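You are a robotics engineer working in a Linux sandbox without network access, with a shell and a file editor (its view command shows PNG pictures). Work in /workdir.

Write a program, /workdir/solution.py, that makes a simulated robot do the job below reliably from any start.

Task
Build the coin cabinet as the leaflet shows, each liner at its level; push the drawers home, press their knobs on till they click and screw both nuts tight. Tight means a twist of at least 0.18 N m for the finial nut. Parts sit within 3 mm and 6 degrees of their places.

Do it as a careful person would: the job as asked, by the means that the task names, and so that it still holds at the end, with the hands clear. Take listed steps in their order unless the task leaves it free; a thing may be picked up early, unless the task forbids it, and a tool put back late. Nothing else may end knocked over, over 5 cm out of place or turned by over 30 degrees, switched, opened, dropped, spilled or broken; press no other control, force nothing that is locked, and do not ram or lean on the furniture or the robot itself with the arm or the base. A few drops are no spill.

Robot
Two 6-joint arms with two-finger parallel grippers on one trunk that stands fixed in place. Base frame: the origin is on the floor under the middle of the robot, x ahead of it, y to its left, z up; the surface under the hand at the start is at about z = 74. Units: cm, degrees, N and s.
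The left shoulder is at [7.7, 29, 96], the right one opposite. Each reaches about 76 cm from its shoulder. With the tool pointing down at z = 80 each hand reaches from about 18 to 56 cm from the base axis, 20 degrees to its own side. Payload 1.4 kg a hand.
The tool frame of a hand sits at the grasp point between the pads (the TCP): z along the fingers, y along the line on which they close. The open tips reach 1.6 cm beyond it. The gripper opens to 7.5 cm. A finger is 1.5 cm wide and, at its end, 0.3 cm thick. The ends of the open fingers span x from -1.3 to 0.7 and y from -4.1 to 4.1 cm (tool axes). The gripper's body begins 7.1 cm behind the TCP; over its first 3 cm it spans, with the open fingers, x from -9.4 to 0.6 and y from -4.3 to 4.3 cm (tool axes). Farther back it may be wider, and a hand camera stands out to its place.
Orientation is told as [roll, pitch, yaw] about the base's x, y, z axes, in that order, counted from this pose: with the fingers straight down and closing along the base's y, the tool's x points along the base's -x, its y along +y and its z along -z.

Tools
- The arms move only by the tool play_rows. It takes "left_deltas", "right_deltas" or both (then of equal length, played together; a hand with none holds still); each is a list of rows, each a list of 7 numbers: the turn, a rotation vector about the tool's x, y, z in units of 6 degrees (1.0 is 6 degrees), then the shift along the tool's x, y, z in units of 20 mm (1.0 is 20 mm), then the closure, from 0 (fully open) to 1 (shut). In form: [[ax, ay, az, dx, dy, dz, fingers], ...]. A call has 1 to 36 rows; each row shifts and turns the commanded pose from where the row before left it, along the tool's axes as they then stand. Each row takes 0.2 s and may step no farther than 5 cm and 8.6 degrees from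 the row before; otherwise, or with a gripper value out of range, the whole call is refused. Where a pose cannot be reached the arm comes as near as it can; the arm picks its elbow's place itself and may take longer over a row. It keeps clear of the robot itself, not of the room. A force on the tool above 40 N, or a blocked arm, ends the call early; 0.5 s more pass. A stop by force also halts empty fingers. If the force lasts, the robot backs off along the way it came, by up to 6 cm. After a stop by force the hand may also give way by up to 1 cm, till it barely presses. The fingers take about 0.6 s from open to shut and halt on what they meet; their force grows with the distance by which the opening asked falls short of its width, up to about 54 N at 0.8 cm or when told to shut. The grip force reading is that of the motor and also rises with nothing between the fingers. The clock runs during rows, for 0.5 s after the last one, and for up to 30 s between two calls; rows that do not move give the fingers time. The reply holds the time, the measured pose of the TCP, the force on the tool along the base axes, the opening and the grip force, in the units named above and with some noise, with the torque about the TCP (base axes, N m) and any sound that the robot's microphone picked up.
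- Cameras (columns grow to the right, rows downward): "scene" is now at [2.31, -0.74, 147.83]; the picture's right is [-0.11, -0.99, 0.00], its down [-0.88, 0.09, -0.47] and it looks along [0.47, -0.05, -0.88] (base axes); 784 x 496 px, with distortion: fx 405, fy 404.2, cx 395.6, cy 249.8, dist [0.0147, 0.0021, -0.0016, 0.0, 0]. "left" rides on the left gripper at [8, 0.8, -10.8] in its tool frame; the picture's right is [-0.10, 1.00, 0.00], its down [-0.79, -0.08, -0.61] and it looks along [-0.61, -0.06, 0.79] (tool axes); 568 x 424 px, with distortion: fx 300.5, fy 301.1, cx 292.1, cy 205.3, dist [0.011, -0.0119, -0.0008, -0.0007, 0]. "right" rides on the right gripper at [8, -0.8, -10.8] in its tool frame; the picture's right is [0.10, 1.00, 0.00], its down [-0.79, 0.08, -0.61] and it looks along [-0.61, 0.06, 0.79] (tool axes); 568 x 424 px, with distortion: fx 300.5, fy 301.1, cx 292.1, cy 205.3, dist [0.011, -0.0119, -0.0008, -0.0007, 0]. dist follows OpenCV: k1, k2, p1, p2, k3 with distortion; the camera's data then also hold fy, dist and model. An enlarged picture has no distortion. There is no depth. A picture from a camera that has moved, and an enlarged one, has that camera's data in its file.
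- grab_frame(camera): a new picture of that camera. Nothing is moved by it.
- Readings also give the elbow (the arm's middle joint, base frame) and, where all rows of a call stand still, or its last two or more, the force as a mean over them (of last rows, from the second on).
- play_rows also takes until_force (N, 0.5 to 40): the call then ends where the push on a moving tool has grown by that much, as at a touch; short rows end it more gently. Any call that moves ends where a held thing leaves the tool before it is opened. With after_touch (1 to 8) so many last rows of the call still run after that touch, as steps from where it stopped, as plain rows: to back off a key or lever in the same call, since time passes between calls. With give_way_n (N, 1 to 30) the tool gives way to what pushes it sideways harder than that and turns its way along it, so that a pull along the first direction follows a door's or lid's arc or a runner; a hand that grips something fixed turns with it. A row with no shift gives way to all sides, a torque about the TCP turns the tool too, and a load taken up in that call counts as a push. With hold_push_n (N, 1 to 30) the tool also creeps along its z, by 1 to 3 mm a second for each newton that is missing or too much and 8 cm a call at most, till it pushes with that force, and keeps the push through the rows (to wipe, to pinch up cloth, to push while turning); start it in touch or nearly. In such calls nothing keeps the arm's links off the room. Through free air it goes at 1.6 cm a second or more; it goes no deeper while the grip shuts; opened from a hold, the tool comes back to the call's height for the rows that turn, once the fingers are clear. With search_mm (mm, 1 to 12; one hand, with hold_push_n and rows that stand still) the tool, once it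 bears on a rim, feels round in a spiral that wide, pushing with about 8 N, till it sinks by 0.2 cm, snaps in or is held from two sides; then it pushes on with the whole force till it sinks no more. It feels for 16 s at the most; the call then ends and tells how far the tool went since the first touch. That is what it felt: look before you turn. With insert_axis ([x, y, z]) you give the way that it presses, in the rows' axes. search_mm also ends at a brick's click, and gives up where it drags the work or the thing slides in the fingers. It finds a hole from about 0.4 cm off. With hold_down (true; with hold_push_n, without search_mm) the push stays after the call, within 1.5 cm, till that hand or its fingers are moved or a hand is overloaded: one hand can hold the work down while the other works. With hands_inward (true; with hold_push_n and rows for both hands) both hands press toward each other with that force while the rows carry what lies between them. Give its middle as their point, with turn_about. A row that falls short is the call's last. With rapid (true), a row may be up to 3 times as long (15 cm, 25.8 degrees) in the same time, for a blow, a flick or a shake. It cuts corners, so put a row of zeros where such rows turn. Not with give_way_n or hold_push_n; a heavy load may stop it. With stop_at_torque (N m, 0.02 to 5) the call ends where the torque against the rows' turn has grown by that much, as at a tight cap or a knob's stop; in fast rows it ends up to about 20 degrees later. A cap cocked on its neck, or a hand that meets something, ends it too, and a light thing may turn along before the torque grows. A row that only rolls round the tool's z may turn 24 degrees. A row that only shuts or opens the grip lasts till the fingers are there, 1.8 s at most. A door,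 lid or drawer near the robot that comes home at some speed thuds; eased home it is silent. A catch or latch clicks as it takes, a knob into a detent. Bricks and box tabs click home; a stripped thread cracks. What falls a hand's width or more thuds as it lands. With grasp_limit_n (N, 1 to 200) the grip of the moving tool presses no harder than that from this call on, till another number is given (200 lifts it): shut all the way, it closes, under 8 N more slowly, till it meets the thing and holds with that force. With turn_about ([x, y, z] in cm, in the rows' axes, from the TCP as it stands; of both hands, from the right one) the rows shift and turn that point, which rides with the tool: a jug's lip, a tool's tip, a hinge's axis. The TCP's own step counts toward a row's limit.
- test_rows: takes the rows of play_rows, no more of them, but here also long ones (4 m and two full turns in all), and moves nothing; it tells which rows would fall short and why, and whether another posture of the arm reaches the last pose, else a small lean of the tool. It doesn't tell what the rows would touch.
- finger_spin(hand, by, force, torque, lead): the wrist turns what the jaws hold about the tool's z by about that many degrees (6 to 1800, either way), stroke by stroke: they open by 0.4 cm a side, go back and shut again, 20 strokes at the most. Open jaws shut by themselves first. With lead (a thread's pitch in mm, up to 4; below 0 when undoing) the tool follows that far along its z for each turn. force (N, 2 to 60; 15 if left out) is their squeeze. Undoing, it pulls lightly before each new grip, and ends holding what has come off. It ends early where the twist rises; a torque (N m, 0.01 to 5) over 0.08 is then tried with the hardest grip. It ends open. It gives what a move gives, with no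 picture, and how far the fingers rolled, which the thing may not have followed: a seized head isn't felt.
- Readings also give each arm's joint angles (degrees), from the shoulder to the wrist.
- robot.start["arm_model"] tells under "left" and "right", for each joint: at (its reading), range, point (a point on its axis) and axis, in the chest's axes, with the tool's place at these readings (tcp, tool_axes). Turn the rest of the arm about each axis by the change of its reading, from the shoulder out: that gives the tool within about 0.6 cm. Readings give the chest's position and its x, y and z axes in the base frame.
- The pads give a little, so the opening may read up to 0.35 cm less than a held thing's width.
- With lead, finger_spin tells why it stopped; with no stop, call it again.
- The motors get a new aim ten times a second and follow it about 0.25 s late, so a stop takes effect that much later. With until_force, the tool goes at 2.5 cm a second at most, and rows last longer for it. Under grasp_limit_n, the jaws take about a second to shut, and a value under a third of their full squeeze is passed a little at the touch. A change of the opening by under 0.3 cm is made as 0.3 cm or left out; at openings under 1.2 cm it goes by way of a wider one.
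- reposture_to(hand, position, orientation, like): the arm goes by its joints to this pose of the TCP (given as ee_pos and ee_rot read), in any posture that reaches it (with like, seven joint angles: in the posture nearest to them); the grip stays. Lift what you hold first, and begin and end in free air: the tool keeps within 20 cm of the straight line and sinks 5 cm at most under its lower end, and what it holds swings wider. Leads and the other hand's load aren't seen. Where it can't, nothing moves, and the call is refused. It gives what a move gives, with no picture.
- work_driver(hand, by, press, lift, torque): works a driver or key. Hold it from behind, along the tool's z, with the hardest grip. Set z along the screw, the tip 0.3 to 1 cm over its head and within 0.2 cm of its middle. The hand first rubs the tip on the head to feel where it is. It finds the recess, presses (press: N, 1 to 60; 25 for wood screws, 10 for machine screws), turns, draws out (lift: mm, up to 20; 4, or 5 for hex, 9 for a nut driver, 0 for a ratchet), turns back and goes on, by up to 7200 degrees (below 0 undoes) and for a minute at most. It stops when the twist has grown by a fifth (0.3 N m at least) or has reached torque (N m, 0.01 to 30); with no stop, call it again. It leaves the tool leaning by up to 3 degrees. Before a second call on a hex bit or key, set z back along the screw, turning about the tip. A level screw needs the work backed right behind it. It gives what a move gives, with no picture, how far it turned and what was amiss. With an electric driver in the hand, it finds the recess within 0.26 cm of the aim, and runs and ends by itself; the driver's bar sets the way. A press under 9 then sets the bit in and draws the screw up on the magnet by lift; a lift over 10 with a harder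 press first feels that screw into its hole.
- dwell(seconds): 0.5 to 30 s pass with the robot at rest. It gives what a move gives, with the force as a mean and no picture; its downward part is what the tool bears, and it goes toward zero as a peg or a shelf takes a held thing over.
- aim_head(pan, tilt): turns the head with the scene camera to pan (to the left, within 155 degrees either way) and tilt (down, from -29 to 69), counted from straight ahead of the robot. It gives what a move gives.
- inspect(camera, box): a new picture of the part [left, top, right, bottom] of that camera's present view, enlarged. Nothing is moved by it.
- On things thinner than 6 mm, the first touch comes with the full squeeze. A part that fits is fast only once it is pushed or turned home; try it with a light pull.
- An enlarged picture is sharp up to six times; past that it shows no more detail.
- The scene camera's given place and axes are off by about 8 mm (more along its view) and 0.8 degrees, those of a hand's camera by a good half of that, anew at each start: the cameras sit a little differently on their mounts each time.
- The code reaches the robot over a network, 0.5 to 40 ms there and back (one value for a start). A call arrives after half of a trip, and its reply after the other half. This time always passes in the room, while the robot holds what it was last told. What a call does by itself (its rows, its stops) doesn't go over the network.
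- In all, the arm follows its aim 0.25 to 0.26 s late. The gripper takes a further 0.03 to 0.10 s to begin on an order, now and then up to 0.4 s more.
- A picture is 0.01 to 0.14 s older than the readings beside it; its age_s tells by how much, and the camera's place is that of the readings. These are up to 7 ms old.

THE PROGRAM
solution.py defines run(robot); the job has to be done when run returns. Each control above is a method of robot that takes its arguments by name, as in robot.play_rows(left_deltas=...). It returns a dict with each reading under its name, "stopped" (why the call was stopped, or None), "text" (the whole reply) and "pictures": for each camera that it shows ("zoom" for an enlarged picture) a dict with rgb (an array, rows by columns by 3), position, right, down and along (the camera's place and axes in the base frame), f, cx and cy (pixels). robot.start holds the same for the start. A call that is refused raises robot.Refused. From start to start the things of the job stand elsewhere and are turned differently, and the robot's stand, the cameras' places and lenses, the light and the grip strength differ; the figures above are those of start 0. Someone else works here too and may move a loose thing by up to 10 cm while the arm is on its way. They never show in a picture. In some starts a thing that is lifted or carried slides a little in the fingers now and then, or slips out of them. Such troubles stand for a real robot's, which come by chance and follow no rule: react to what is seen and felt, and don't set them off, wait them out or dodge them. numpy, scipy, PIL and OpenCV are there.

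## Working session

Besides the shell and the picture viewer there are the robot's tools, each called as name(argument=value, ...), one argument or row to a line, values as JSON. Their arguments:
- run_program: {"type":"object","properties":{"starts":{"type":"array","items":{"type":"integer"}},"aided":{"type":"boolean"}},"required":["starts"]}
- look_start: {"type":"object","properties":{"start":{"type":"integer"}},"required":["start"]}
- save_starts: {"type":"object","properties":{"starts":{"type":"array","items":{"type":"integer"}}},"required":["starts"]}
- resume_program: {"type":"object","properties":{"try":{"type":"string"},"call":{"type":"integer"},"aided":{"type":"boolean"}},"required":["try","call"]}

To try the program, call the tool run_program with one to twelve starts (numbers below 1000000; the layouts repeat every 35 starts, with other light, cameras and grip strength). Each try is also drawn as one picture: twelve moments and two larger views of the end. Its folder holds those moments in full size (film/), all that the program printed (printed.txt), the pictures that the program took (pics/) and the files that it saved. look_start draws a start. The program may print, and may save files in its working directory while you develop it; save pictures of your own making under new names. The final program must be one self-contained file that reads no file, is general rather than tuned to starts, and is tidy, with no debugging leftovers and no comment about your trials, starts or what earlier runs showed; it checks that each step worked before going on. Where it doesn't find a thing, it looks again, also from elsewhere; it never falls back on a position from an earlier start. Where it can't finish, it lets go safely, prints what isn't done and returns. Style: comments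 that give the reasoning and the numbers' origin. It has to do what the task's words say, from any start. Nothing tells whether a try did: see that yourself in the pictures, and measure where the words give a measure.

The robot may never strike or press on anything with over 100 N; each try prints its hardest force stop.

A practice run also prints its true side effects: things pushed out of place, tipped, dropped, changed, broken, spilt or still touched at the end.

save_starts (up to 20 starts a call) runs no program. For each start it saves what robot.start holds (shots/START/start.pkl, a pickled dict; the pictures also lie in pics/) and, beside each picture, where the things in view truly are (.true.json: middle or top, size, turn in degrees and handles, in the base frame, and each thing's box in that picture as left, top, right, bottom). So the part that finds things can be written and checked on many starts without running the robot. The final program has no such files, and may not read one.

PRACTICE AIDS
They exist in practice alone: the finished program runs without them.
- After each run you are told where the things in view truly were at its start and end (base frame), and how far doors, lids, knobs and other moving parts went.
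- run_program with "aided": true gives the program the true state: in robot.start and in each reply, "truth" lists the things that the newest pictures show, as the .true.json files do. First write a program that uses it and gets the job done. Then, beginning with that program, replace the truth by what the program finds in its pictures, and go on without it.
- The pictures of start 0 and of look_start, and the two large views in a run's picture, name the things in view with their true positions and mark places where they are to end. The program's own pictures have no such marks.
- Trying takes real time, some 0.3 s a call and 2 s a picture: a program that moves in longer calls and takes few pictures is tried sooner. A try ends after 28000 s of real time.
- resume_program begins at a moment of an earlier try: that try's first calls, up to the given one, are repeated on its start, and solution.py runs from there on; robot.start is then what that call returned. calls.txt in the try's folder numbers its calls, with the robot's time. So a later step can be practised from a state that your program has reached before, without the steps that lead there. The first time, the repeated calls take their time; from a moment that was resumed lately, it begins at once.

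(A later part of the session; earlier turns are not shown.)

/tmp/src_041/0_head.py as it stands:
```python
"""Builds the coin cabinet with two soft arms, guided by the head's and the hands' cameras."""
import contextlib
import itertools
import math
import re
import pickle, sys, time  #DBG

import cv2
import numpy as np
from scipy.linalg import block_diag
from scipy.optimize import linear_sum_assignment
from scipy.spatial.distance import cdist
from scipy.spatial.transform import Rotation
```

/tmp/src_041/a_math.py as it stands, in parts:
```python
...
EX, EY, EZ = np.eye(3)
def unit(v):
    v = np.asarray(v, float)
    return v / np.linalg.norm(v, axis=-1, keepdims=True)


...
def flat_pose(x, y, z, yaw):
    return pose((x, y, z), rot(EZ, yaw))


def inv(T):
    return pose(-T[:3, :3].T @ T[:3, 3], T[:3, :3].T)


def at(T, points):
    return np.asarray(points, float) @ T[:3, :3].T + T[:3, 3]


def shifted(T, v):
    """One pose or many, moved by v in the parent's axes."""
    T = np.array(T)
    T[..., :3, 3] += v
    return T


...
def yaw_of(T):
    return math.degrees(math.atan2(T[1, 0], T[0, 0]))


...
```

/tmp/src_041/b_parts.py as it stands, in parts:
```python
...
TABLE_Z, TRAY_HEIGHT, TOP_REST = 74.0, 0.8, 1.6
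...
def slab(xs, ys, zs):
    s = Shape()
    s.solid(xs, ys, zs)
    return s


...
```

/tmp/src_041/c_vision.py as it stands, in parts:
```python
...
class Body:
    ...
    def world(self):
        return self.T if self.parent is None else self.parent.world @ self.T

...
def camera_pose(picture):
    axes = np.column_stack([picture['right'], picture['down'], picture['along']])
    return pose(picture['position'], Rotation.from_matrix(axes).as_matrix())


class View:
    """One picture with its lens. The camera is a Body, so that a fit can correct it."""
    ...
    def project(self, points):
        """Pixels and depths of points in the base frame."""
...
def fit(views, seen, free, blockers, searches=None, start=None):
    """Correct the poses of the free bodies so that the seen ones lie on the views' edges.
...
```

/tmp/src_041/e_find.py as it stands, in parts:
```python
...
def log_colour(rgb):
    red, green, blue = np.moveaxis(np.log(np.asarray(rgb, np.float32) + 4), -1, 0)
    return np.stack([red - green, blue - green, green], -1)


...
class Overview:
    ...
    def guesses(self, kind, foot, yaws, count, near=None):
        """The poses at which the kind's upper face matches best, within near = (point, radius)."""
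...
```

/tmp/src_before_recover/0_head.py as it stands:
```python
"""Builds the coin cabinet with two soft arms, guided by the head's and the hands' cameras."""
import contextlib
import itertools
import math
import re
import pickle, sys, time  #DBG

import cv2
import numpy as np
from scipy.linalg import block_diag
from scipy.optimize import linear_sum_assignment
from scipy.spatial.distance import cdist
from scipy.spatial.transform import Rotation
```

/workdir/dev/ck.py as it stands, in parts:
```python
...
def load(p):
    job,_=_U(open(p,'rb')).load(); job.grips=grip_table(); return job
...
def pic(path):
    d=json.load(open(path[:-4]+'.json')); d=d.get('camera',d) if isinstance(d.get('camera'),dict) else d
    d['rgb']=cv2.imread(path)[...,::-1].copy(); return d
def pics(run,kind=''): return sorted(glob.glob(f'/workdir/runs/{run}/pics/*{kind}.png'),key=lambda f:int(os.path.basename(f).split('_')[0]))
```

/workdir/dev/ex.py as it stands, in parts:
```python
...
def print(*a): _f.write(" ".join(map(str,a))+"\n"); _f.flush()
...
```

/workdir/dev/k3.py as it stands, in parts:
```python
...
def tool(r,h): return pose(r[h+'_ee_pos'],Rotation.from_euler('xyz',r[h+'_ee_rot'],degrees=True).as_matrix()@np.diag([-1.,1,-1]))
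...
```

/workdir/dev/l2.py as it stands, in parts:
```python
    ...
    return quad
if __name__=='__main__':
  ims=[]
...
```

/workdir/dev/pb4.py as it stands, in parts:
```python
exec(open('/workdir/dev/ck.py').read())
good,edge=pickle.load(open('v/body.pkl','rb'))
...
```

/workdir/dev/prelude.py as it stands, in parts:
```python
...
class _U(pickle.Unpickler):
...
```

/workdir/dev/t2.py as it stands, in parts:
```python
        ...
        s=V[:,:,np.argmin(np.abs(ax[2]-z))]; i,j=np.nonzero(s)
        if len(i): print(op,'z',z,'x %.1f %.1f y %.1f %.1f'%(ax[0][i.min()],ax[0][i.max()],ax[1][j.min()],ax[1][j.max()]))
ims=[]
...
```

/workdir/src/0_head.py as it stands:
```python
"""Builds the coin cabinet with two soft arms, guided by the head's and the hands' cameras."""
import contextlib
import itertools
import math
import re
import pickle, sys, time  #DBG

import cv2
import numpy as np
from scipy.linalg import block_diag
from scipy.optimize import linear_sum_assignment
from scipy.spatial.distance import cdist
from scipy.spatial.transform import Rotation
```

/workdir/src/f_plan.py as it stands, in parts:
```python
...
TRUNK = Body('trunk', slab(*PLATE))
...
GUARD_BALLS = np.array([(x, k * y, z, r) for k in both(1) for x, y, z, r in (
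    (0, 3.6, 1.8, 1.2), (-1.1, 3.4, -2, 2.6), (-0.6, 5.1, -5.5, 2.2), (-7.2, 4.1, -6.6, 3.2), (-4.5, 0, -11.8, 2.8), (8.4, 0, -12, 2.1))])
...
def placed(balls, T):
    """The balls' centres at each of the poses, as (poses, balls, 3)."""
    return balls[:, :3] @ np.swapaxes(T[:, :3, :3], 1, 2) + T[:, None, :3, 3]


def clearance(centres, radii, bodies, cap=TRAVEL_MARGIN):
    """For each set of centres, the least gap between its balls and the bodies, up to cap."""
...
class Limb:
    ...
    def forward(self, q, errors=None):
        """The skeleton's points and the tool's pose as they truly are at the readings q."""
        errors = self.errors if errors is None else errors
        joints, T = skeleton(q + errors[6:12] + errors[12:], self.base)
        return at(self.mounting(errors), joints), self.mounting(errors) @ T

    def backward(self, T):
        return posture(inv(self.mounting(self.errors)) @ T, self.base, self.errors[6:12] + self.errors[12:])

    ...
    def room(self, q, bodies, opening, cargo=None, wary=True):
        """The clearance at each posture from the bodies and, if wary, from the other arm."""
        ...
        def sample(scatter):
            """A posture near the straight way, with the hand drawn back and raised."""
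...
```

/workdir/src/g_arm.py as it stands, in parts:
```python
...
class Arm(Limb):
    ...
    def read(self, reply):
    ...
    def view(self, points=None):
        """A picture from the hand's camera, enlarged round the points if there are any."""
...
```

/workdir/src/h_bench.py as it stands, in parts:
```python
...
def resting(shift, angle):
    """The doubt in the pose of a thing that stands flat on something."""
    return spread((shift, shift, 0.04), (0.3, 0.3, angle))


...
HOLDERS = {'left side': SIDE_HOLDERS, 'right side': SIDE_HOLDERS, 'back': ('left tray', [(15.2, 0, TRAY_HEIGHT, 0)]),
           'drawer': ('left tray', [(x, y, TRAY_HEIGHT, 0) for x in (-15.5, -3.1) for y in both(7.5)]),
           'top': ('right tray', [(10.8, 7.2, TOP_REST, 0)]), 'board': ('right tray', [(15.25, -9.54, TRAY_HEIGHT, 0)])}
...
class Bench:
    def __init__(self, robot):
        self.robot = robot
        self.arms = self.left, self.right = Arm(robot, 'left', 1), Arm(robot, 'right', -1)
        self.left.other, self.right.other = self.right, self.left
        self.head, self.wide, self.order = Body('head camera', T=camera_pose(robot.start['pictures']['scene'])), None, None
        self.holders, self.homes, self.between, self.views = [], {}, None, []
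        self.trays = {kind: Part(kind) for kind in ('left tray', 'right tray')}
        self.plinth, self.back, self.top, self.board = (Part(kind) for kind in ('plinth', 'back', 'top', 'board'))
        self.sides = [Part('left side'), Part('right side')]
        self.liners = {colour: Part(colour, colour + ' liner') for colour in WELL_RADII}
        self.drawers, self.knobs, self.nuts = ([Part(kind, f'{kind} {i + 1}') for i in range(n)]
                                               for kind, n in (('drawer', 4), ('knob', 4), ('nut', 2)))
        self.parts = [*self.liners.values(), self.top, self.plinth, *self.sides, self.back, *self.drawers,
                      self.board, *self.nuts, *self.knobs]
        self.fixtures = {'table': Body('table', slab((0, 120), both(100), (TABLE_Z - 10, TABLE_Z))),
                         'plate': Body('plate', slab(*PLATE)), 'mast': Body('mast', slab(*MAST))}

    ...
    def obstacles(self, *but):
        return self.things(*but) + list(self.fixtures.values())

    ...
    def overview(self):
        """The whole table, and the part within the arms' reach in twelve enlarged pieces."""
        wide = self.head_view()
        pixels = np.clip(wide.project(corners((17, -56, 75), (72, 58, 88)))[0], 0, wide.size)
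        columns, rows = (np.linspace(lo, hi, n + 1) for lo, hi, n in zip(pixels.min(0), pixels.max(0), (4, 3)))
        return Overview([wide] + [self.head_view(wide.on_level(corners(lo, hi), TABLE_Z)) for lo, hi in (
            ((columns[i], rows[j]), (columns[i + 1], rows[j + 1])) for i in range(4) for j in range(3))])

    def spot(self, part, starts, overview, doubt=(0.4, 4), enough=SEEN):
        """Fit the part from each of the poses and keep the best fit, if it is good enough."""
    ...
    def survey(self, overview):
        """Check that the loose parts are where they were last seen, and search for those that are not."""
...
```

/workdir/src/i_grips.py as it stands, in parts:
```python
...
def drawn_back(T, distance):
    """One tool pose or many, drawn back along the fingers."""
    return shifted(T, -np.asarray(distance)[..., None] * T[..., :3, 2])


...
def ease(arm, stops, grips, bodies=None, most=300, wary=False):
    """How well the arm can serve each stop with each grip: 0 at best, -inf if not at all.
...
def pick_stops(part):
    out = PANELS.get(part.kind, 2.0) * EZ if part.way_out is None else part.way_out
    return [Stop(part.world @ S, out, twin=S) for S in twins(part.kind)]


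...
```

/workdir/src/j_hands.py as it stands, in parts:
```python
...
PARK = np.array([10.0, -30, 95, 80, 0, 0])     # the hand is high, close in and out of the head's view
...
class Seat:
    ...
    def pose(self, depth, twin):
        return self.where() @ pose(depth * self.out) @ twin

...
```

View /workdir/v/a.jpg

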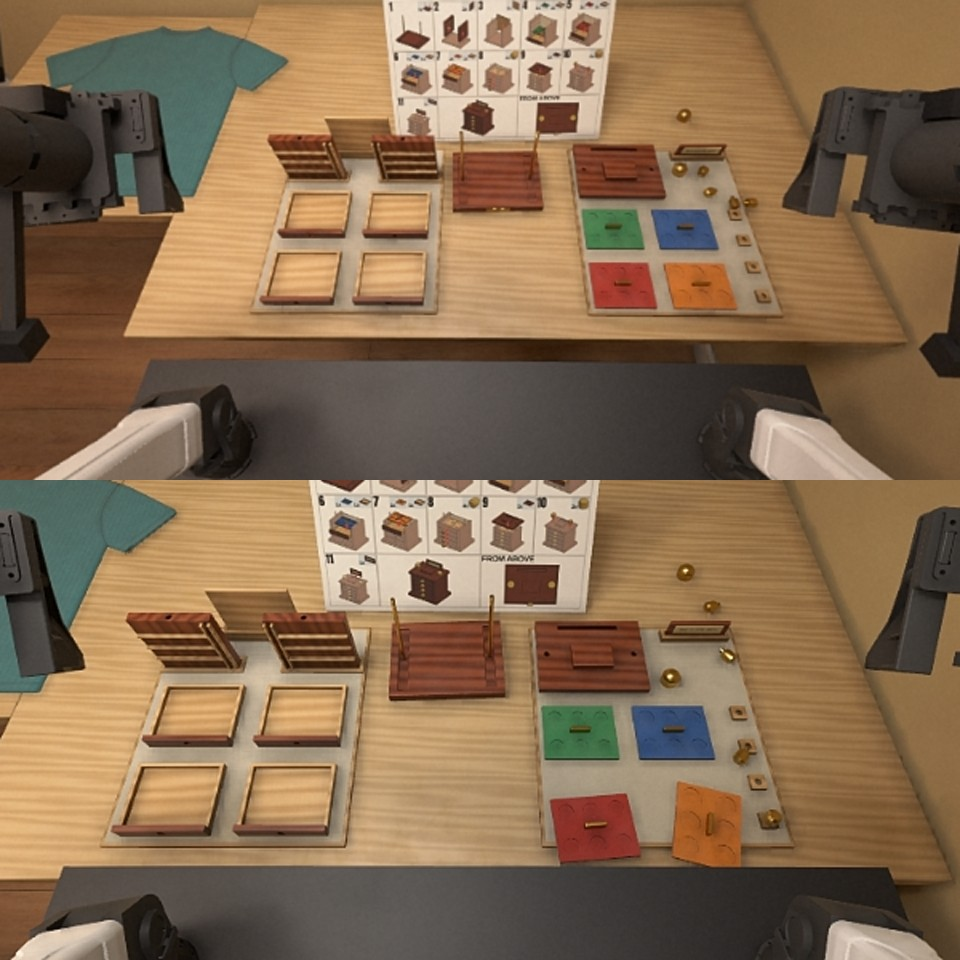

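```bash
cd /workdir; dev/pa <<'E'
@@ h_
<<<<
        near = (np.mean([p.middle for p in kit], 0), 15)
        for tray in reversed(self.trays.values()):
…
            near = (at(tray.T, (0, 56.5, 0)), 3)
====
        near, likely = (np.mean([p.middle for p in kit], 0), 15), self.top.T @ inv(flat_pose(*HOLDERS['top'][1][0]))
        for tray, riders in zip(reversed(self.trays.values()), ([self.top, self.board], [self.back, *self.drawers])):
            # A tray's own outline is faint, so what it usually holds is fitted with it.
            for i, part in enumerate(riders):
                places = HOLDERS[part.kind][1]
                part.T, part.parent, part.found = flat_pose(*places[i % len(places)]), tray, True
            starts = overview.guesses(tray.kind, TABLE_Z, np.arange(-4, 5), 4, near)
            self.spot(tray, [flat_pose(*likely[:2, 3], TABLE_Z, yaw_of(likely)), *starts], overview, (0.4, 1), 0.35)
            for part in riders:
                part.parent, part.found = None, False
            # The left tray stands level with the right one.
            likely = tray.T @ pose((0, 56.5, 0))
            near = (likely[:3, 3], 3)
>>>>
E
cat > dev/rs.py <<'E'
# replay the first survey of runs offline: python3 dev/rs.py [-v] run...
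exec(open('/workdir/dev/ck.py').read())
V='-v' in sys.argv
if not V: log=lambda *a:None
def replay(run):
    J=load(f'runs/{run}/ck_survey.pkl'); P=[p for p in pics(run) if 'scene' in p or 'zoom' in p]
    k=next(i for i,p in enumerate(P) if 'zoom' in p)-1; it=iter(P[k:])
    class R:
        def grab_frame(s,camera): return {'pictures':{'scene':pic(next(it))}}
        def inspect(s,camera,box): return {'pictures':{'zoom':pic(next(it))}}
    J.robot=R(); J.head.T=camera_pose(pic(P[k]))
    for a in J.arms: a.q=a.aim=PARK*(a.side,1,1,1,1,1); a.tool.T=a.forward(a.q)[1]
    J.read_leaflet=lambda o:None
    J.ov=J.overview(); J.survey(J.ov); return J
if __name__=='__main__':
  for run in [a for a in sys.argv[1:] if a[0]!='-']:
    t=time.time(); J=replay(run); L,R=[t.T for t in J.trays.values()]
    off=lambda p,T: np.linalg.norm((inv(T)@p.T)[:2,3]-np.array([h[:2] for h in HOLDERS[p.kind][1]]),axis=1).min().round(1) if p.found else None
    print(run,R[:2,3],(inv(R)@L)[:2,3],'%.1f %.1f'%(yaw_of(R),yaw_of(L)),[float(off(p,L) or 0) if p.found else None for p in [J.back,*J.sides,*J.drawers]],[off(p,R) and float(off(p,R)) for p in (J.top,J.board)],'missing',[p.name for p in J.parts if not p.found],'%.0fs'%(time.time()-t),flush=True)
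E
export OMP_NUM_THREADS=1 OPENBLAS_NUM_THREADS=1; (python3 dev/rs.py 042_start{1,3,5,7,9} > v/o1.txt 2>&1 & python3 dev/rs.py 042_start{2,4,6,8,10} > v/o2.txt 2>&1; wait); cat v/o1.txt v/o2.txt; ls runs | cut -c1-3 | uniq -c | awk '$1>2' | tr '\n' ' '
```

```text
042_start1 [ 49.23 -28.92] [ 0.04 56.05] 0.9 0.6 [0.5, 0.7, 0.7, 0.5, 0.5, 0.4, 0.5] [0.2, 0.1] missing [] 17s
042_start3 [ 42.58 -30.18] [-0.44 56.13] -0.7 -0.7 [None, 0.8, 0.7, 0.5, 0.5, 0.4, 0.5] [np.float64(0.0), 0.2] missing ['back'] 18s
042_start5 [ 43.48 -34.78] [-0.02 56.11] -0.2 -0.5 [0.6, 0.7, 0.7, 0.4, 0.5, 0.4, 0.5] [0.2, 0.1] missing [] 16s
042_start7 [ 42.44 -25.11] [-0.42 56.11] -0.9 -0.9 [0.5, 0.8, 0.7, 0.5, 0.5, 0.5, 0.5] [np.float64(0.0), 0.2] missing [] 18s
042_start9 [ 39.17 -24.7 ] [-0.51 56.24] -0.2 0.2 [0.5, 0.6, 0.7, 0.4, 0.4, 0.4, 0.3] [np.float64(0.0), 0.1] missing [] 16s
042_start2 [ 34.32 -14.36] [-0.25 56.61] 0.1 -0.1 [0.4, 0.5, 0.5, 0.0, 0.1, 0.0, 0.1] [0.1, np.float64(0.0)] missing [] 16s
042_start4 [ 42.94 -14.06] [-0.29 56.58] -0.5 -0.6 [0.4, 0.6, 0.6, 0.0, 0.1, 0.0, 0.1] [0.1, np.float64(0.0)] missing [] 14s
042_start6 [ 43.14 -17.82] [ 1.46 55.63] 2.3 0.4 [0.4, 0.6, 0.6, 0.0, 0.1, 0.0, 0.1] [np.float64(0.0), 0.2] missing [] 16s
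042_start8 [ 43.11 -23.89] [-0.03 56.03] -0.3 -0.6 [0.5, 0.8, 0.7, 0.5, 0.5, 0.5, 0.5] [0.2, np.float64(0.0)] missing [] 16s
042_start10 [ 44.11 -18.94] [-0.   56.08] 0.0 -0.3 [0.5, 0.8, 0.7, 0.5, 0.6, 0.5, 0.6] [0.2, 0.1] missing [] 19s
     12 007       6 040      10 042 
```

```bash
cd /workdir; python3 - <<'E'
import json,glob
for s in (3,5,6):
    f=glob.glob(f'shots/{s}/pics/*scene*.true.json')[0]; d=json.load(open(f))
    L=d if isinstance(d,list) else d.get('things',d)
    for t in L:
        if s==3 or 'tray' in t['name']: print(s,{k:v for k,v in t.items() if k not in('box','handles','box_px')})
E
python3 dev/rs.py -v 042_start3 | grep -i "tray\|back"
```

```text
3 {'name': 'cabinet plinth', 'centre': [52.6, -1.6, 82.0], 'size': [17.0, 13.2, 15.9], 'yaw': -84.0, 'tilt': 0, 'foot_top_z': [74.0, 89.9]}
3 {'name': 'cabinet side', 'centre': [53.2, 36.0, 80.8], 'size': [1.9, 11.0, 12.0], 'yaw': 180.0, 'tilt': 0, 'foot_top_z': [74.8, 86.8]}
3 {'name': 'cabinet side', 'centre': [53.2, 18.0, 80.8], 'size': [1.9, 11.0, 12.0], 'yaw': -180.0, 'tilt': 180, 'foot_top_z': [74.8, 86.8]}
3 {'name': 'cabinet back', 'centre': [58.7, 27.0, 80.5], 'size': [11.5, 0.5, 11.5], 'yaw': -90.0, 'tilt': 0, 'foot_top_z': [74.8, 86.3]}
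3 {'name': 'coin drawer', 'centre': [32.3, 34.5, 75.9], 'size': [11.5, 2.3, 9.6], 'yaw': -90.0, 'tilt': 90, 'foot_top_z': [74.8, 77.1]}
3 {'name': 'dime liner', 'centre': [42.1, -19.7, 75.7], 'size': [10.2, 8.1, 1.8], 'yaw': -90.0, 'tilt': 0, 'foot_top_z': [74.8, 76.6]}
3 {'name': 'coin drawer', 'centre': [32.3, 19.5, 75.9], 'size': [11.5, 2.3, 9.6], 'yaw': -90.0, 'tilt': 90, 'foot_top_z': [74.8, 77.1]}
3 {'name': 'cent liner', 'centre': [28.0, -14.9, 75.7], 'size': [10.2, 8.1, 1.8], 'yaw': -6.0, 'tilt': 0, 'foot_top_z': [74.8, 76.6]}
3 {'name': 'coin drawer', 'centre': [44.7, 34.5, 75.9], 'size': [11.5, 2.3, 9.6], 'yaw': -90.0, 'tilt': 90, 'foot_top_z': [74.8, 77.1]}
3 {'name': 'nickel liner', 'centre': [42.1, -32.7, 75.7], 'size': [10.2, 8.1, 1.8], 'yaw': -90.0, 'tilt': 0, 'foot_top_z': [74.8, 76.6]}
3 {'name': 'coin drawer', 'centre': [44.7, 19.5, 75.9], 'size': [11.5, 2.3, 9.6], 'yaw': -90.0, 'tilt': 90, 'foot_top_z': [74.8, 77.1]}
3 {'name': 'quarter liner', 'centre': [31.3, -32.7, 75.7], 'size': [10.2, 8.1, 1.8], 'yaw': -90.0, 'tilt': 0, 'foot_top_z': [74.8, 76.6]}
3 {'name': 'cabinet top', 'centre': [54.3, -22.3, 76.8], 'size': [16.0, 12.2, 2.4], 'yaw': -90.0, 'tilt': 0, 'foot_top_z': [75.6, 78.0]}
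3 {'name': 'name board', 'centre': [58.7, -39.0, 76.8], 'size': [9.0, 0.6, 4.0], 'yaw': -90.0, 'tilt': 0, 'foot_top_z': [74.8, 78.8]}
3 {'name': 'drawer knob', 'centre': [29.5, -42.7, 76.1], 'size': [1.8, 1.8, 2.5], 'yaw': -90.0, 'tilt': 0, 'foot_top_z': [74.8, 77.3]}
3 {'name': 'drawer knob', 'centre': [35.7, -40.3, 75.7], 'size': [1.8, 1.8, 2.5], 'yaw': 171.0, 'tilt': 90, 'foot_top_z': [74.8, 76.6]}
   spot right tray [ 42.45 -30.05  74.01] -1 0.81 511 False
   spot right tray [ 42.45 -30.05  74.01] -1 0.8 507 False
   spot right tray [ 38.78 -30.13  74.  ] 0 0.56 366 False
   spot right tray [ 35.83 -29.9   73.99] -1 0.54 295 False
   spot right tray [ 42.44 -30.03  74.02] -1 0.81 512 False
   spot left tray [42.86 26.11 73.99] -1 0.79 906 False
   spot left tray [42.86 26.11 73.99] -1 0.79 910 False
   spot left tray [45.67 26.11 74.01] -1 0.64 722 False
   spot left tray [41.23 26.15 74.  ] -1 0.65 758 False
   spot left tray [42.84 26.27 74.01] -1 0.79 904 False
   spot back [58.11 25.96 74.81] -1 0.67 135 False
   spot back [53.28 17.67 74.8 ] 9 0.34 45 True
   spot back [50.22 15.97 74.91] 2 0.67 335 False
   spot back [49.45  4.45 74.  ] 95 0.65 218 False
   spot back [44.19  3.94 74.  ] 95 0.52 184 False
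   spot back [53.28 17.67 74.8 ] 9 0.34 45 True
   spot back [50.22 15.97 74.91] 2 0.67 335 False
   spot back [49.45  4.45 74.  ] 95 0.65 218 False
   spot back [44.19  3.94 74.  ] 95 0.52 184 False
   spot back [48.93 28.49 74.8 ] 121 0.57 197 False
   spot back [45.98 15.06 74.81] 154 0.47 213 False
   spot back [44.85 30.34 74.79] 179 0.54 239 False
   spot back [56.25 10.48 74.37] 176 0.69 185 False
   spot back [41.72 35.15 74.8 ] 89 0.38 146 False
   spot back [53.13 35.36 74.79] -10 0.77 196 True
   spot back [49.68 21.04 74.8 ] 114 0.58 195 False
   spot back [50.93 -2.41 74.  ] 5 0.67 298 False
042_start3 [ 42.58 -30.18] [-0.44 56.13] -0.7 -0.7 [None, 0.8, 0.7, 0.5, 0.5, 0.4, 0.5] [np.float64(0.0), 0.2] missing ['back'] 17s
```

```bash
cd /workdir; dev/pa <<'E'
@@ h_
<<<<
            for part in riders:
                part.parent, part.found = None, False
====
            tray.cov = resting(0.4, 1)
            fit(overview.views[1:], [tray, *riders], [tray], [tray, *riders])
            for part in riders:
                part.parent, part.found = None, False
>>>>
E
export OMP_NUM_THREADS=1 OPENBLAS_NUM_THREADS=1; (python3 dev/rs.py 042_start{1,3,5,7,9} > v/o1.txt 2>&1 & python3 dev/rs.py 042_start{2,4,6,8,10} > v/o2.txt 2>&1; wait); cat v/o1.txt v/o2.txt | sed 's/np.float64//g'; ls runs/007_start*/ck_survey.pkl | wc -l
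```

```text
042_start1 [ 49.27 -28.89] [-0.45 56.54] 0.7 0.6 [0.4, 0.5, 0.5, 0.0, 0.1, 0.0, 0.1] [(0.0), 0.1] missing [] 14s
042_start3 [ 42.54 -30.06] [-0.47 56.55] -0.7 -0.7 [0.4, 0.6, 0.6, 0.0, 0.1, 0.0, 0.1] [(0.0), 0.1] missing [] 17s
042_start5 [ 43.51 -34.81] [-0.46 56.55] -0.5 -0.5 [0.4, 0.5, 0.6, 0.0, 0.0, 0.1, 0.0] [(0.0), (0.0)] missing [] 16s
042_start7 [ 42.23 -24.93] [-0.45 56.55] -0.9 -0.9 [0.4, 0.5, 0.6, 0.0, 0.1, 0.0, 0.1] [(0.0), (0.0)] missing [] 16s
042_start9 [ 39.25 -24.63] [-0.46 56.56] -0.2 -0.2 [0.4, 0.5, 0.5, 0.0, 0.1, 0.0, 0.1] [(0.0), (0.0)] missing [] 15s
042_start2 [ 34.34 -14.25] [-0.42 56.55] -0.1 -0.1 [0.4, 0.5, 0.5, 0.0, 0.1, 0.0, 0.1] [(0.0), (0.0)] missing [] 18s
042_start4 [ 42.9  -14.07] [-0.46 56.56] -0.5 -0.6 [0.5, 0.5, 0.6, 0.0, 0.1, 0.0, 0.1] [(0.0), (0.0)] missing [] 18s
042_start6 [ 43.22 -17.68] [ 1.42 55.61] 2.3 0.4 [0.4, 0.6, 0.6, 0.0, 0.1, 0.0, 0.1] [(0.0), 0.1] missing [] 17s
042_start8 [ 43.15 -23.87] [-0.37 56.53] -0.4 -0.6 [0.4, 0.5, 0.5, 0.0, 0.1, 0.0, 0.1] [(0.0), 0.1] missing [] 18s
042_start10 [ 44.2  -18.75] [-0.48 56.53] -0.3 -0.3 [0.4, 0.6, 0.6, 0.0, 0.1, 0.0, 0.1] [(0.0), (0.0)] missing [] 19s
0ls: cannot access 'runs/007_start*/ck_survey.pkl': No such file or directory
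```

```bash
cd /workdir; sed -i 's/for x in (-15.5, -3.1) for y in both(7.5)/for x in (-15.97, -3.57) for y in both(7.5)/' src/h_bench.py; python3 - <<'E'
import json,glob,numpy as np
for s in range(35):
    f=glob.glob(f'shots/{s}/pics/*scene*.true.json')[0]; d=json.load(open(f))
    L=d if isinstance(d,list) else d.get('things',d)
    g=lambda n:[t for t in L if n in t['name']]
    dr=np.array([t['centre'][:2] for t in g('coin drawer')]); o=dr.mean(0)+(5,-56.5)
    odd=[]
    for n,P in (('cabinet top',[(10.8,7.2)]),('name board',[(15.2,-9.5)]),('cabinet back',[(15.2,56.5)]),('coin drawer',[(x,y) for x in(-11.2,1.2) for y in (49,64)]),('cabinet side',[(9.7,47.5),(9.7,65.5)])):
        for t in g(n):
            e=np.linalg.norm(np.array(t['centre'][:2])-o-P,axis=1).min()
            if e>0.3 or t['yaw']%90: odd.append((n,round(e,1),t['yaw']))
    if odd or len(dr)!=4: print(s,len(dr),odd)
E
```

```text
0 4 [('cabinet top', np.float64(0.5), -90.0), ('name board', np.float64(0.5), -90.0), ('cabinet back', np.float64(0.2), -91.0), ('coin drawer', np.float64(0.1), -91.0), ('coin drawer', np.float64(0.1), -91.0), ('coin drawer', np.float64(0.1), -91.0), ('coin drawer', np.float64(0.1), -91.0), ('cabinet side', np.float64(0.3), 179.0), ('cabinet side', np.float64(0.3), 179.0)]
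6 4 [('cabinet top', np.float64(1.3), -88.0), ('name board', np.float64(1.5), -88.0)]
13 4 [('cabinet top', np.float64(1.1), -89.0), ('name board', np.float64(0.7), -89.0)]
17 4 [('cabinet top', np.float64(0.7), -90.0), ('name board', np.float64(0.7), -90.0), ('cabinet back', np.float64(0.2), -89.0), ('coin drawer', np.float64(0.1), -89.0), ('coin drawer', np.float64(0.1), -89.0), ('coin drawer', np.float64(0.1), -89.0), ('coin drawer', np.float64(0.1), -89.0), ('cabinet side', np.float64(0.2), -179.0), ('cabinet side', np.float64(0.2), -179.0)]
20 4 [('cabinet top', np.float64(0.6), -90.0), ('name board', np.float64(0.6), -90.0), ('cabinet back', np.float64(0.5), -89.0), ('coin drawer', np.float64(0.3), -89.0), ('coin drawer', np.float64(0.2), -89.0), ('coin drawer', np.float64(0.3), -89.0), ('coin drawer', np.float64(0.3), -89.0), ('cabinet side', np.float64(0.4), -179.0), ('cabinet side', np.float64(0.5), -179.0)]
22 4 [('cabinet top', np.float64(0.5), -90.0), ('name board', np.float64(0.5), -90.0), ('cabinet back', np.float64(0.5), -91.0), ('coin drawer', np.float64(0.3), -91.0), ('coin drawer', np.float64(0.3), -91.0), ('coin drawer', np.float64(0.3), -91.0), ('coin drawer', np.float64(0.2), -91.0), ('cabinet side', np.float64(0.5), 179.0), ('cabinet side', np.float64(0.4), 179.0)]
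24 4 [('cabinet top', np.float64(1.3), -87.0), ('name board', np.float64(1.1), -87.0)]
31 4 [('cabinet top', np.float64(0.5), -90.0), ('name board', np.float64(0.5), -90.0)]
```

```bash
cd /workdir; sed -i 's/near = (likely\[:3, 3\], 3)/near = (likely[:3, 3], 5)/; s/np.arange(-4, 5), 4, near)/np.arange(-5, 6), 5, near)/' src/h_bench.py
cat > dev/t3.py <<'E'
exec(open('/workdir/dev/ck.py').read())
ims=[]
for s in range(1,11):
    run=f'042_start{s}'; J,(c)=_U(open(f'runs/{run}/ck_plinth.pkl','rb')).load()
    P=[p for p in pics(run,'zoom') if int(os.path.basename(p).split('_')[0])>c]
    v=View(pic(P[0]),J.head); T=J.plinth.T; eye=J.head.T[:3,3]
    if unit(eye-T[:3,3])@T[:3,0]>0: T=T@flat_pose(0,0,0,180)
    ys=np.linspace(-8,8,33); pts=at(T,np.array([-6.68,0,0.86])+ys[:,None]*EY); px=v.project(pts)[0]
    col=log_colour(v.sample(v.rgb,px)); mid=np.abs(ys)<1.9; fl=(np.abs(ys)>3)&(np.abs(ys)<7.5)
    print(s,round(yaw_of(T)),'%.2f'%(unit(eye-pts[16])@T[:3,0]),np.median(col[mid],0),np.median(col[fl],0))
    m=px[16].astype(int); im=cv2.copyMakeBorder(v.rgb[...,::-1],200,200,300,300,0); ims.append(im[m[1]+200-50:m[1]+200+40,m[0]+300-240:m[0]+300+240])
cv2.imwrite('v/a.jpg',np.vstack([np.hstack(ims[i:i+2]) for i in range(0,10,2)]))
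E
python3 dev/t3.py
```

```text
1 2 -0.56 [ 0.47 -1.28  4.5 ] [ 0.62 -0.62  3.64]
2 -3 -0.38 [ 0.48 -1.06  4.58] [ 0.55 -0.55  3.97]
3 5 -0.50 [ 0.46 -1.19  4.62] [ 0.58 -0.6   3.84]
4 0 -0.47 [ 0.27 -0.43  4.91] [ 0.27 -0.43  4.9 ]
5 1 -0.50 [ 0.46 -1.18  4.64] [ 0.58 -0.54  3.91]
6 -4 -0.49 [ 0.44 -1.16  4.83] [ 0.57 -0.56  4.09]
7 12 -0.48 [ 0.48 -1.18  4.47] [ 0.56 -0.56  3.7 ]
8 9 -0.51 [ 0.49 -1.16  4.64] [ 0.59 -0.58  3.87]
9 2 -0.49 [ 0.49 -0.53  3.81] [ 0.49 -0.51  3.83]
10 79 -0.12 [ 0.34 -0.42  3.09] [ 0.33 -0.41  3.12]Traceback (most recent call last):
  File "/workdir/dev/t3.py", line 12, in <module>
    cv2.imwrite('v/a.jpg',np.vstack([np.hstack(ims[i:i+2]) for i in range(0,10,2)]))
                          ~~~~~~~~~^^^^^^^^^^^^^^^^^^^^^^^^^^^^^^^^^^^^^^^^^^^^^^^^
    return _nx.concatenate(arrs, 0, dtype=dtype, casting=casting)
           ~~~~~~~~~~~~~~~^^^^^^^^^^^^^^^^^^^^^^^^^^^^^^^^^^^^^^^
ValueError: all the input array dimensions except for the concatenation axis must match exactly, but along dimension 1, the array at index 0 has size 960 and the array at index 1 has size 480
```

View /workdir/v/a.jpg

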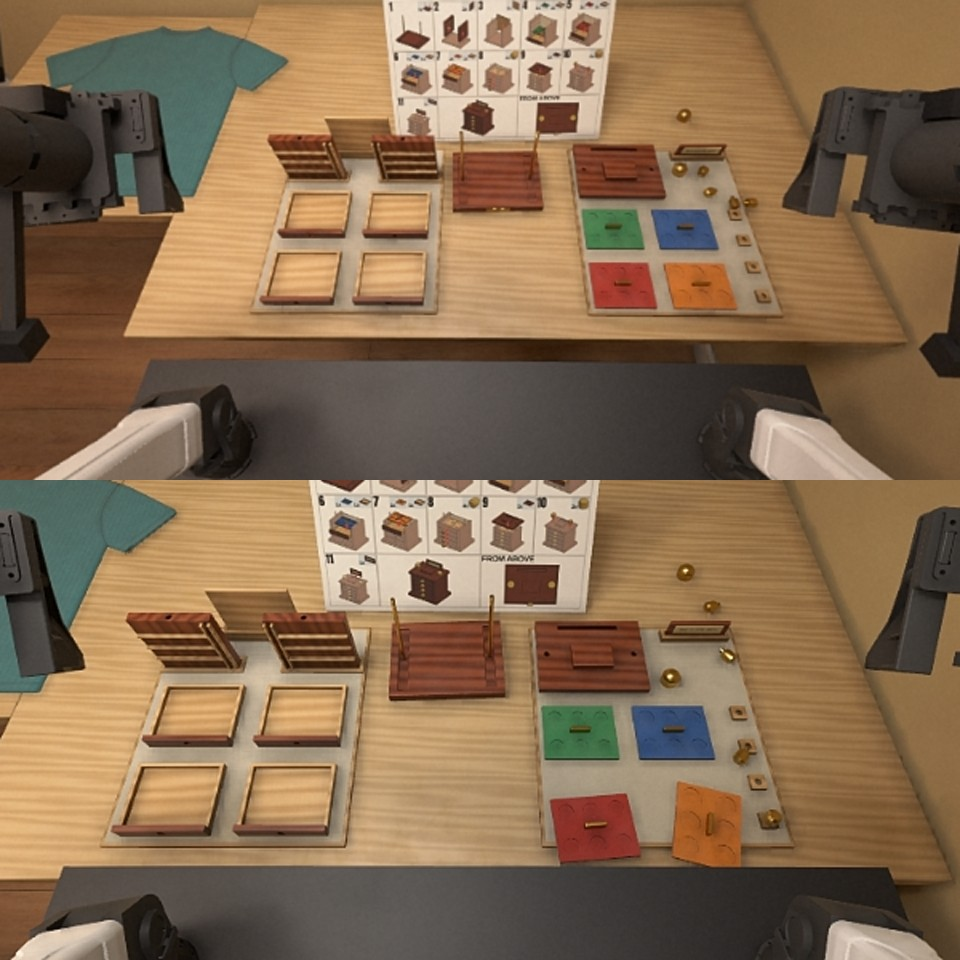

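```bash
cd /workdir; dev/pa <<'E'
@@ h_
<<<<
        if unit(eye - point[0]) @ part.world[:3, 0] > -0.12 or
====
        if unit(eye - point[0]) @ part.world[:3, 0] > -0.2 or
>>>>
<<<<
        spots = view.project(at(part.world, plate + np.linspace(-1.8, 1.8, 19)[:, None] * EY))[0]
…
[..., 0]) < 0.52
====
        across = np.linspace(-7, 7, 57)
        blue = log_colour(view.sample(view.rgb, view.project(at(part.world, plate + across[:, None] * EY))[0]))[:, 1]
        # Brass is about 0.55 less blue than the mahogany on both sides of it.
        return np.median(blue[np.abs(across) > 3]) - np.median(blue[np.abs(across) < 1.9]) > 0.2
>>>>
E
grep -n CHECKPOINT runs/042_start2/dbg.txt | tail -4
cat > dev/t4.py <<'E'
# why is there no move?  usage: t4.py run ck part
exec(open('/workdir/dev/ck.py').read())
run,ck,name=sys.argv[1:4]; J=load(f'runs/{run}/ck_{ck}.pkl')
for a in J.arms: a.taboos=[]
for p in J.parts+list(J.trays.values()): print(p.name,p.found,p.parent and p.parent.name,p.world[:3,3],p.world[:3,2].round(1) if p.kind=='knob' else round(yaw_of(p.world)))
p=next(p for p in J.parts if p.name==name); G=J.grips[p.kind]
for a in J.arms:
    s0=ease(a,pick_stops(p),G); s1=ease(a,pick_stops(p),G,J.obstacles(p)); print(a.name,np.isfinite(s0).sum(),s0.max(),np.isfinite(s1).sum(),s1.max())
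    stops=pick_stops(p)
    for i,j in np.array(np.unravel_index(np.argsort(-s0.ravel())[:int(os.environ.get('N',8))],s0.shape)).T:
        if np.isfinite(s0[i,j]):
            T=stops[i].T@G[j].T; Ts=[drawn_back(T,G[j].back*k) for k in (0,.5,1)]+[shifted(T,stops[i].out)]; q=a.backward(np.array(Ts))[0]
            tr=clearance(placed(GUARD_BALLS,a.forward(q)[1]),GUARD_BALLS[:,3],[TRUNK]).min()
            k=TRUNK.shape; TRUNK.shape=slab((0,1),(0,1),(0,1))
            r={b.name:round(float(a.room(q,[b],G[j].width+.8,wary=False).min()),2) for b in J.obstacles(p)}; TRUNK.shape=k
            print('  ',round(s0[i,j],1),'z',T[:3,2],'x',T[:3,0],'trunk %.2f'%tr,{k:v for k,v in r.items() if v<0.1})
E
python3 dev/t4.py 042_start2 liner_1 'green liner'
```

```text
FAILED 0 1 /workdir/src/h_bench.py         spots = view.project(at(part.world, plate + np.linspace(-1.8, 1.8, 19)[:, None] * 
285:=== CHECKPOINT left tray call 223 real 356 t 263.7
287:=== CHECKPOINT turn call 223 real 356 t 263.7
307:=== CHECKPOINT liner 1 call 256 real 405 t 309.8
379:=== CHECKPOINT end call 326 real 478 t 345.4
green liner True None [32.97 -4.6  74.82] -180
red liner True None [21.79 -3.58 74.79] 96
blue liner True None [ 33.   -17.69  74.81] 180
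orange liner True None [ 22.09 -17.66  74.85] 180
top True None [45.13 -7.25 75.58] 0
plinth True None [40.74 13.95 74.  ] -9
left side True plinth [41.67 20.42 75.31] -9
right side True plinth [39.68  7.56 75.39] -9
back True plinth [45.46 12.85 75.68] -10
drawer 1 True None [18.35 34.76 74.82] 0
drawer 2 True None [18.44 49.58 74.65] 0
drawer 3 True None [30.92 34.68 74.75] 0
drawer 4 True None [30.68 49.96 75.05] 0
board True None [ 49.77 -23.87  74.78] 2
nut 1 True None [ 42.86 -26.64  74.82] -5
nut 2 True None [ 42.87 -18.04  74.79] 10
knob 1 True None [ 35.64 -34.51  74.89] [-0.7  0.8  0. ]
knob 2 True None [ 34.8  -26.55  75.65] [-0.5  0.9 -0. ]
knob 3 True None [ 30.79 -27.67  75.44] [-0. -0.  1.]
knob 4 True None [ 20.37 -27.68  75.41] [-0. -0.  1.]
left tray True None [34.69 42.18 73.92] 0
right tray True None [ 34.49 -14.46  73.97] 0
left 10 -0.00010195273263516072 2 -0.06835924943019142
   -0.0 z [-0.   -0.5  -0.86] x [-0.    0.86 -0.5 ] trunk 1.30 {'right side': -1.37}
   -0.0 z [-0.   -0.5  -0.86] x [-0.    0.86 -0.5 ] trunk 1.30 {'right side': -1.37}
   -0.0 z [ 0.   -0.71 -0.7 ] x [-0.    0.7  -0.71] trunk 1.30 {'right side': -0.68}
   -0.0 z [ 0.   -0.71 -0.7 ] x [-0.    0.7  -0.71] trunk 1.30 {'right side': -0.68}
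   -0.0 z [-0.   -0.26 -0.96] x [-0.    0.96 -0.26] trunk 1.30 {'right side': -1.49}
   -0.0 z [-0.   -0.26 -0.96] x [-0.    0.96 -0.26] trunk 1.30 {'right side': -1.49}
   -0.0 z [ 0.   -0.87 -0.5 ] x [-0.    0.5  -0.87] trunk 1.30 {'plinth': -2.21, 'right side': -1.97, 'table': -0.81}
   -0.0 z [ 0.   -0.87 -0.5 ] x [-0.    0.5  -0.87] trunk 1.30 {'plinth': -2.21, 'right side': -1.97, 'table': -0.81}
right 16 -5.959951493886233e-05 10 -0.03560200622078409
   -0.0 z [-0.    0.26 -0.97] x [ 0.   -0.97 -0.26] trunk 1.30 {}
   -0.0 z [-0.    0.26 -0.97] x [ 0.   -0.97 -0.26] trunk 1.30 {}
   -0.0 z [-0.    0.5  -0.87] x [ 0.   -0.87 -0.5 ] trunk 1.30 {}
   -0.0 z [-0.    0.5  -0.87] x [ 0.   -0.87 -0.5 ] trunk 1.30 {}
   -0.0 z [-0.    0.7  -0.71] x [ 0.   -0.71 -0.7 ] trunk 1.30 {}
   -0.0 z [-0.    0.7  -0.71] x [ 0.   -0.71 -0.7 ] trunk 1.30 {}
   -0.0 z [-0. -0. -1.] x [ 0. -1.  0.] trunk 1.30 {}
   -0.0 z [-0. -0. -1.] x [ 0. -1.  0.] trunk 1.30 {}
```

```bash
cd /workdir; grep -n "spots = view.project(at(part.world, plate" -A3 src/h_bench.py | cut -c1-150; N=6 python3 dev/t4.py 042_start6 knob_1 'knob 1' | tail -n +14 | cut -c1-190;  dev/l 042_start6 795 806
```

```text
245:        spots = view.project(at(part.world, plate + np.linspace(-1.8, 1.8, 19)[:, None] * EY))[0]
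246-        # Mahogany is much redder than it is green; brass is not.
247-        return np.median(log_colour(view.sample(view.rgb, spots))[..., 0]) < 0.52
248-
board True None [ 58.83 -26.59  74.73] 3
nut 1 True None [ 52.27 -29.69  74.79] 7
nut 2 True None [ 49.21 -24.59  74.81] -1
knob 1 True None [ 53.43 -39.16  74.89] [-0.9  0.4  0. ]
knob 2 True None [ 41.55 -36.38  74.91] [-0.9  0.5  0. ]
knob 3 True None [ 32.56 -30.79  75.69] [-0.2 -1.   0. ]
knob 4 True None [ 35.02 -31.41  75.47] [-0. -0.  1.]
left tray True None [43.21 37.7  74.05] 3
right tray True None [ 43.37 -17.82  73.9 ] 2
left 0 -inf 0 -inf
right 129 -2.4977751565684655e-06 18 -0.07351733276695846
   -0.0 z [ 0.55 -0.02 -0.84] x [-0.72  0.5  -0.48] trunk 1.30 {}
   -0.0 z [ 0.51 -0.25 -0.82] x [-0.74  0.36 -0.57] trunk 1.30 {}
   -0.0 z [ 0.64  0.17 -0.75] x [-0.67  0.61 -0.43] trunk 1.30 {'table': 0.08, 'wall': -0.95}
   -0.0 z [ 0.58  0.22 -0.79] x [-0.72  0.59 -0.36] trunk 1.30 {'table': -0.38, 'wall': -1.6}
   -0.0 z [ 0.48  0.02 -0.88] x [-0.77  0.5  -0.41] trunk 1.30 {'table': -0.07}
   -0.0 z [ 0.45 -0.22 -0.87] x [-0.78  0.38 -0.5 ] trunk 1.30 {}
795  look #82 c803 True [0.84, 0.82, 0.86] left [-0.06 -0.01 -0.09 0.01 0.13 -0.17] 
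800 push home 0.0649525057348157
801 === CHECKPOINT knob 1 call 803 real 1164 t 1033.6
802 choose {0: -inf, 1: -inf, 2: -inf, 3: -inf}
803 TROUBLE knob 1 no hand can bring the knob 1 to its place 
```

```bash
cd /workdir; python3 - <<'E'
import json,glob,numpy as np
for s in range(35):
    f=glob.glob(f'shots/{s}/pics/*scene*.true.json')[0]; d=json.load(open(f))
    L=d if isinstance(d,list) else d.get('things',d)
    g=lambda n:[t for t in L if n in t['name']]
    o=np.array(g('cabinet top')[0]['centre'][:2])-(10.8,7.2)
    print(s,o.round(),' '.join('%s(%.0f,%.0f)'%(('K%d'%t['yaw'] if t['tilt'] else 'H') if 'knob' in t['name'] else 'N',*(t['centre'][:2]-o)) for t in g('knob')+g('nut')))
E
```

```text
0 [ 44. -30.] K-134(-13,-16) H(-9,-13)
1 [ 48. -30.] H(-14,-13) H(-9,-13)
2 [ 34. -14.] H(-14,-13) K126(0,-12)
3 [ 44. -30.] H(-14,-13) K171(-8,-11)
4 [ 44. -14.] H(-14,-13) H(-9,-13)
5 [ 44. -34.] K140(11,-9) K-69(6,-10)
6 [ 43. -18.] K-7(-11,-14) H(-8,-14)
7 [ 44. -24.] H(-14,-13) K54(-7,-13)
8 [ 44. -24.] H(-14,-13) K-90(-11,-12)
9 [ 38. -24.] H(-14,-13) K128(-5,-12)
10 [ 44. -20.] H(-14,-13) K45(-7,-11)
11 [ 38. -20.] H(-14,-13) K97(12,-8)
12 [ 48. -30.] K168(-2,-11) H(-9,-13)
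13 [ 42. -20.] H(-14,-14) H(-8,-14)
14 [ 38. -24.] H(-14,-13) K62(-6,-13)
15 [ 44. -34.] H(-14,-13) H(-9,-13) H(-4,-13)
16 [ 48. -14.] K-7(-11,-13) K-44(-7,-10)
17 [ 38. -30.] H(-14,-13) H(-9,-13)
18 [ 44. -14.] K32(0,-11) K175(-13,-15)
19 [ 38. -14.] H(-14,-13) H(-9,-13)
20 [ 38. -24.] K32(-12,-11) K-102(12,-4)
21 [ 48. -34.] H(-14,-13) K42(1,-11)
22 [ 38. -30.] H(-14,-13) K62(-15,-22)
23 [ 48. -20.] H(-14,-13) H(-9,-13)
24 [ 38. -14.] K92(8,-10) H(-8,-14)
25 [ 48. -20.] K21(-12,-14) H(-9,-13)
26 [ 44. -34.] K175(-16,-10) H(-9,-13)
27 [ 38. -20.] H(-14,-13) H(-9,-13)
28 [ 44. -30.] H(-14,-13) K49(1,-11)
29 [ 48. -20.] H(-14,-13) H(-9,-13)
30 [ 44. -14.] K-139(-6,-13) K49(-0,-11)
31 [ 44. -20.] H(-14,-13) H(-9,-13)
32 [ 38. -24.] H(-14,-13) K115(-6,-11)
33 [ 48. -34.] K51(-2,-11) K39(-10,-11)
34 [ 48. -20.] H(-14,-13) H(-9,-13)
```

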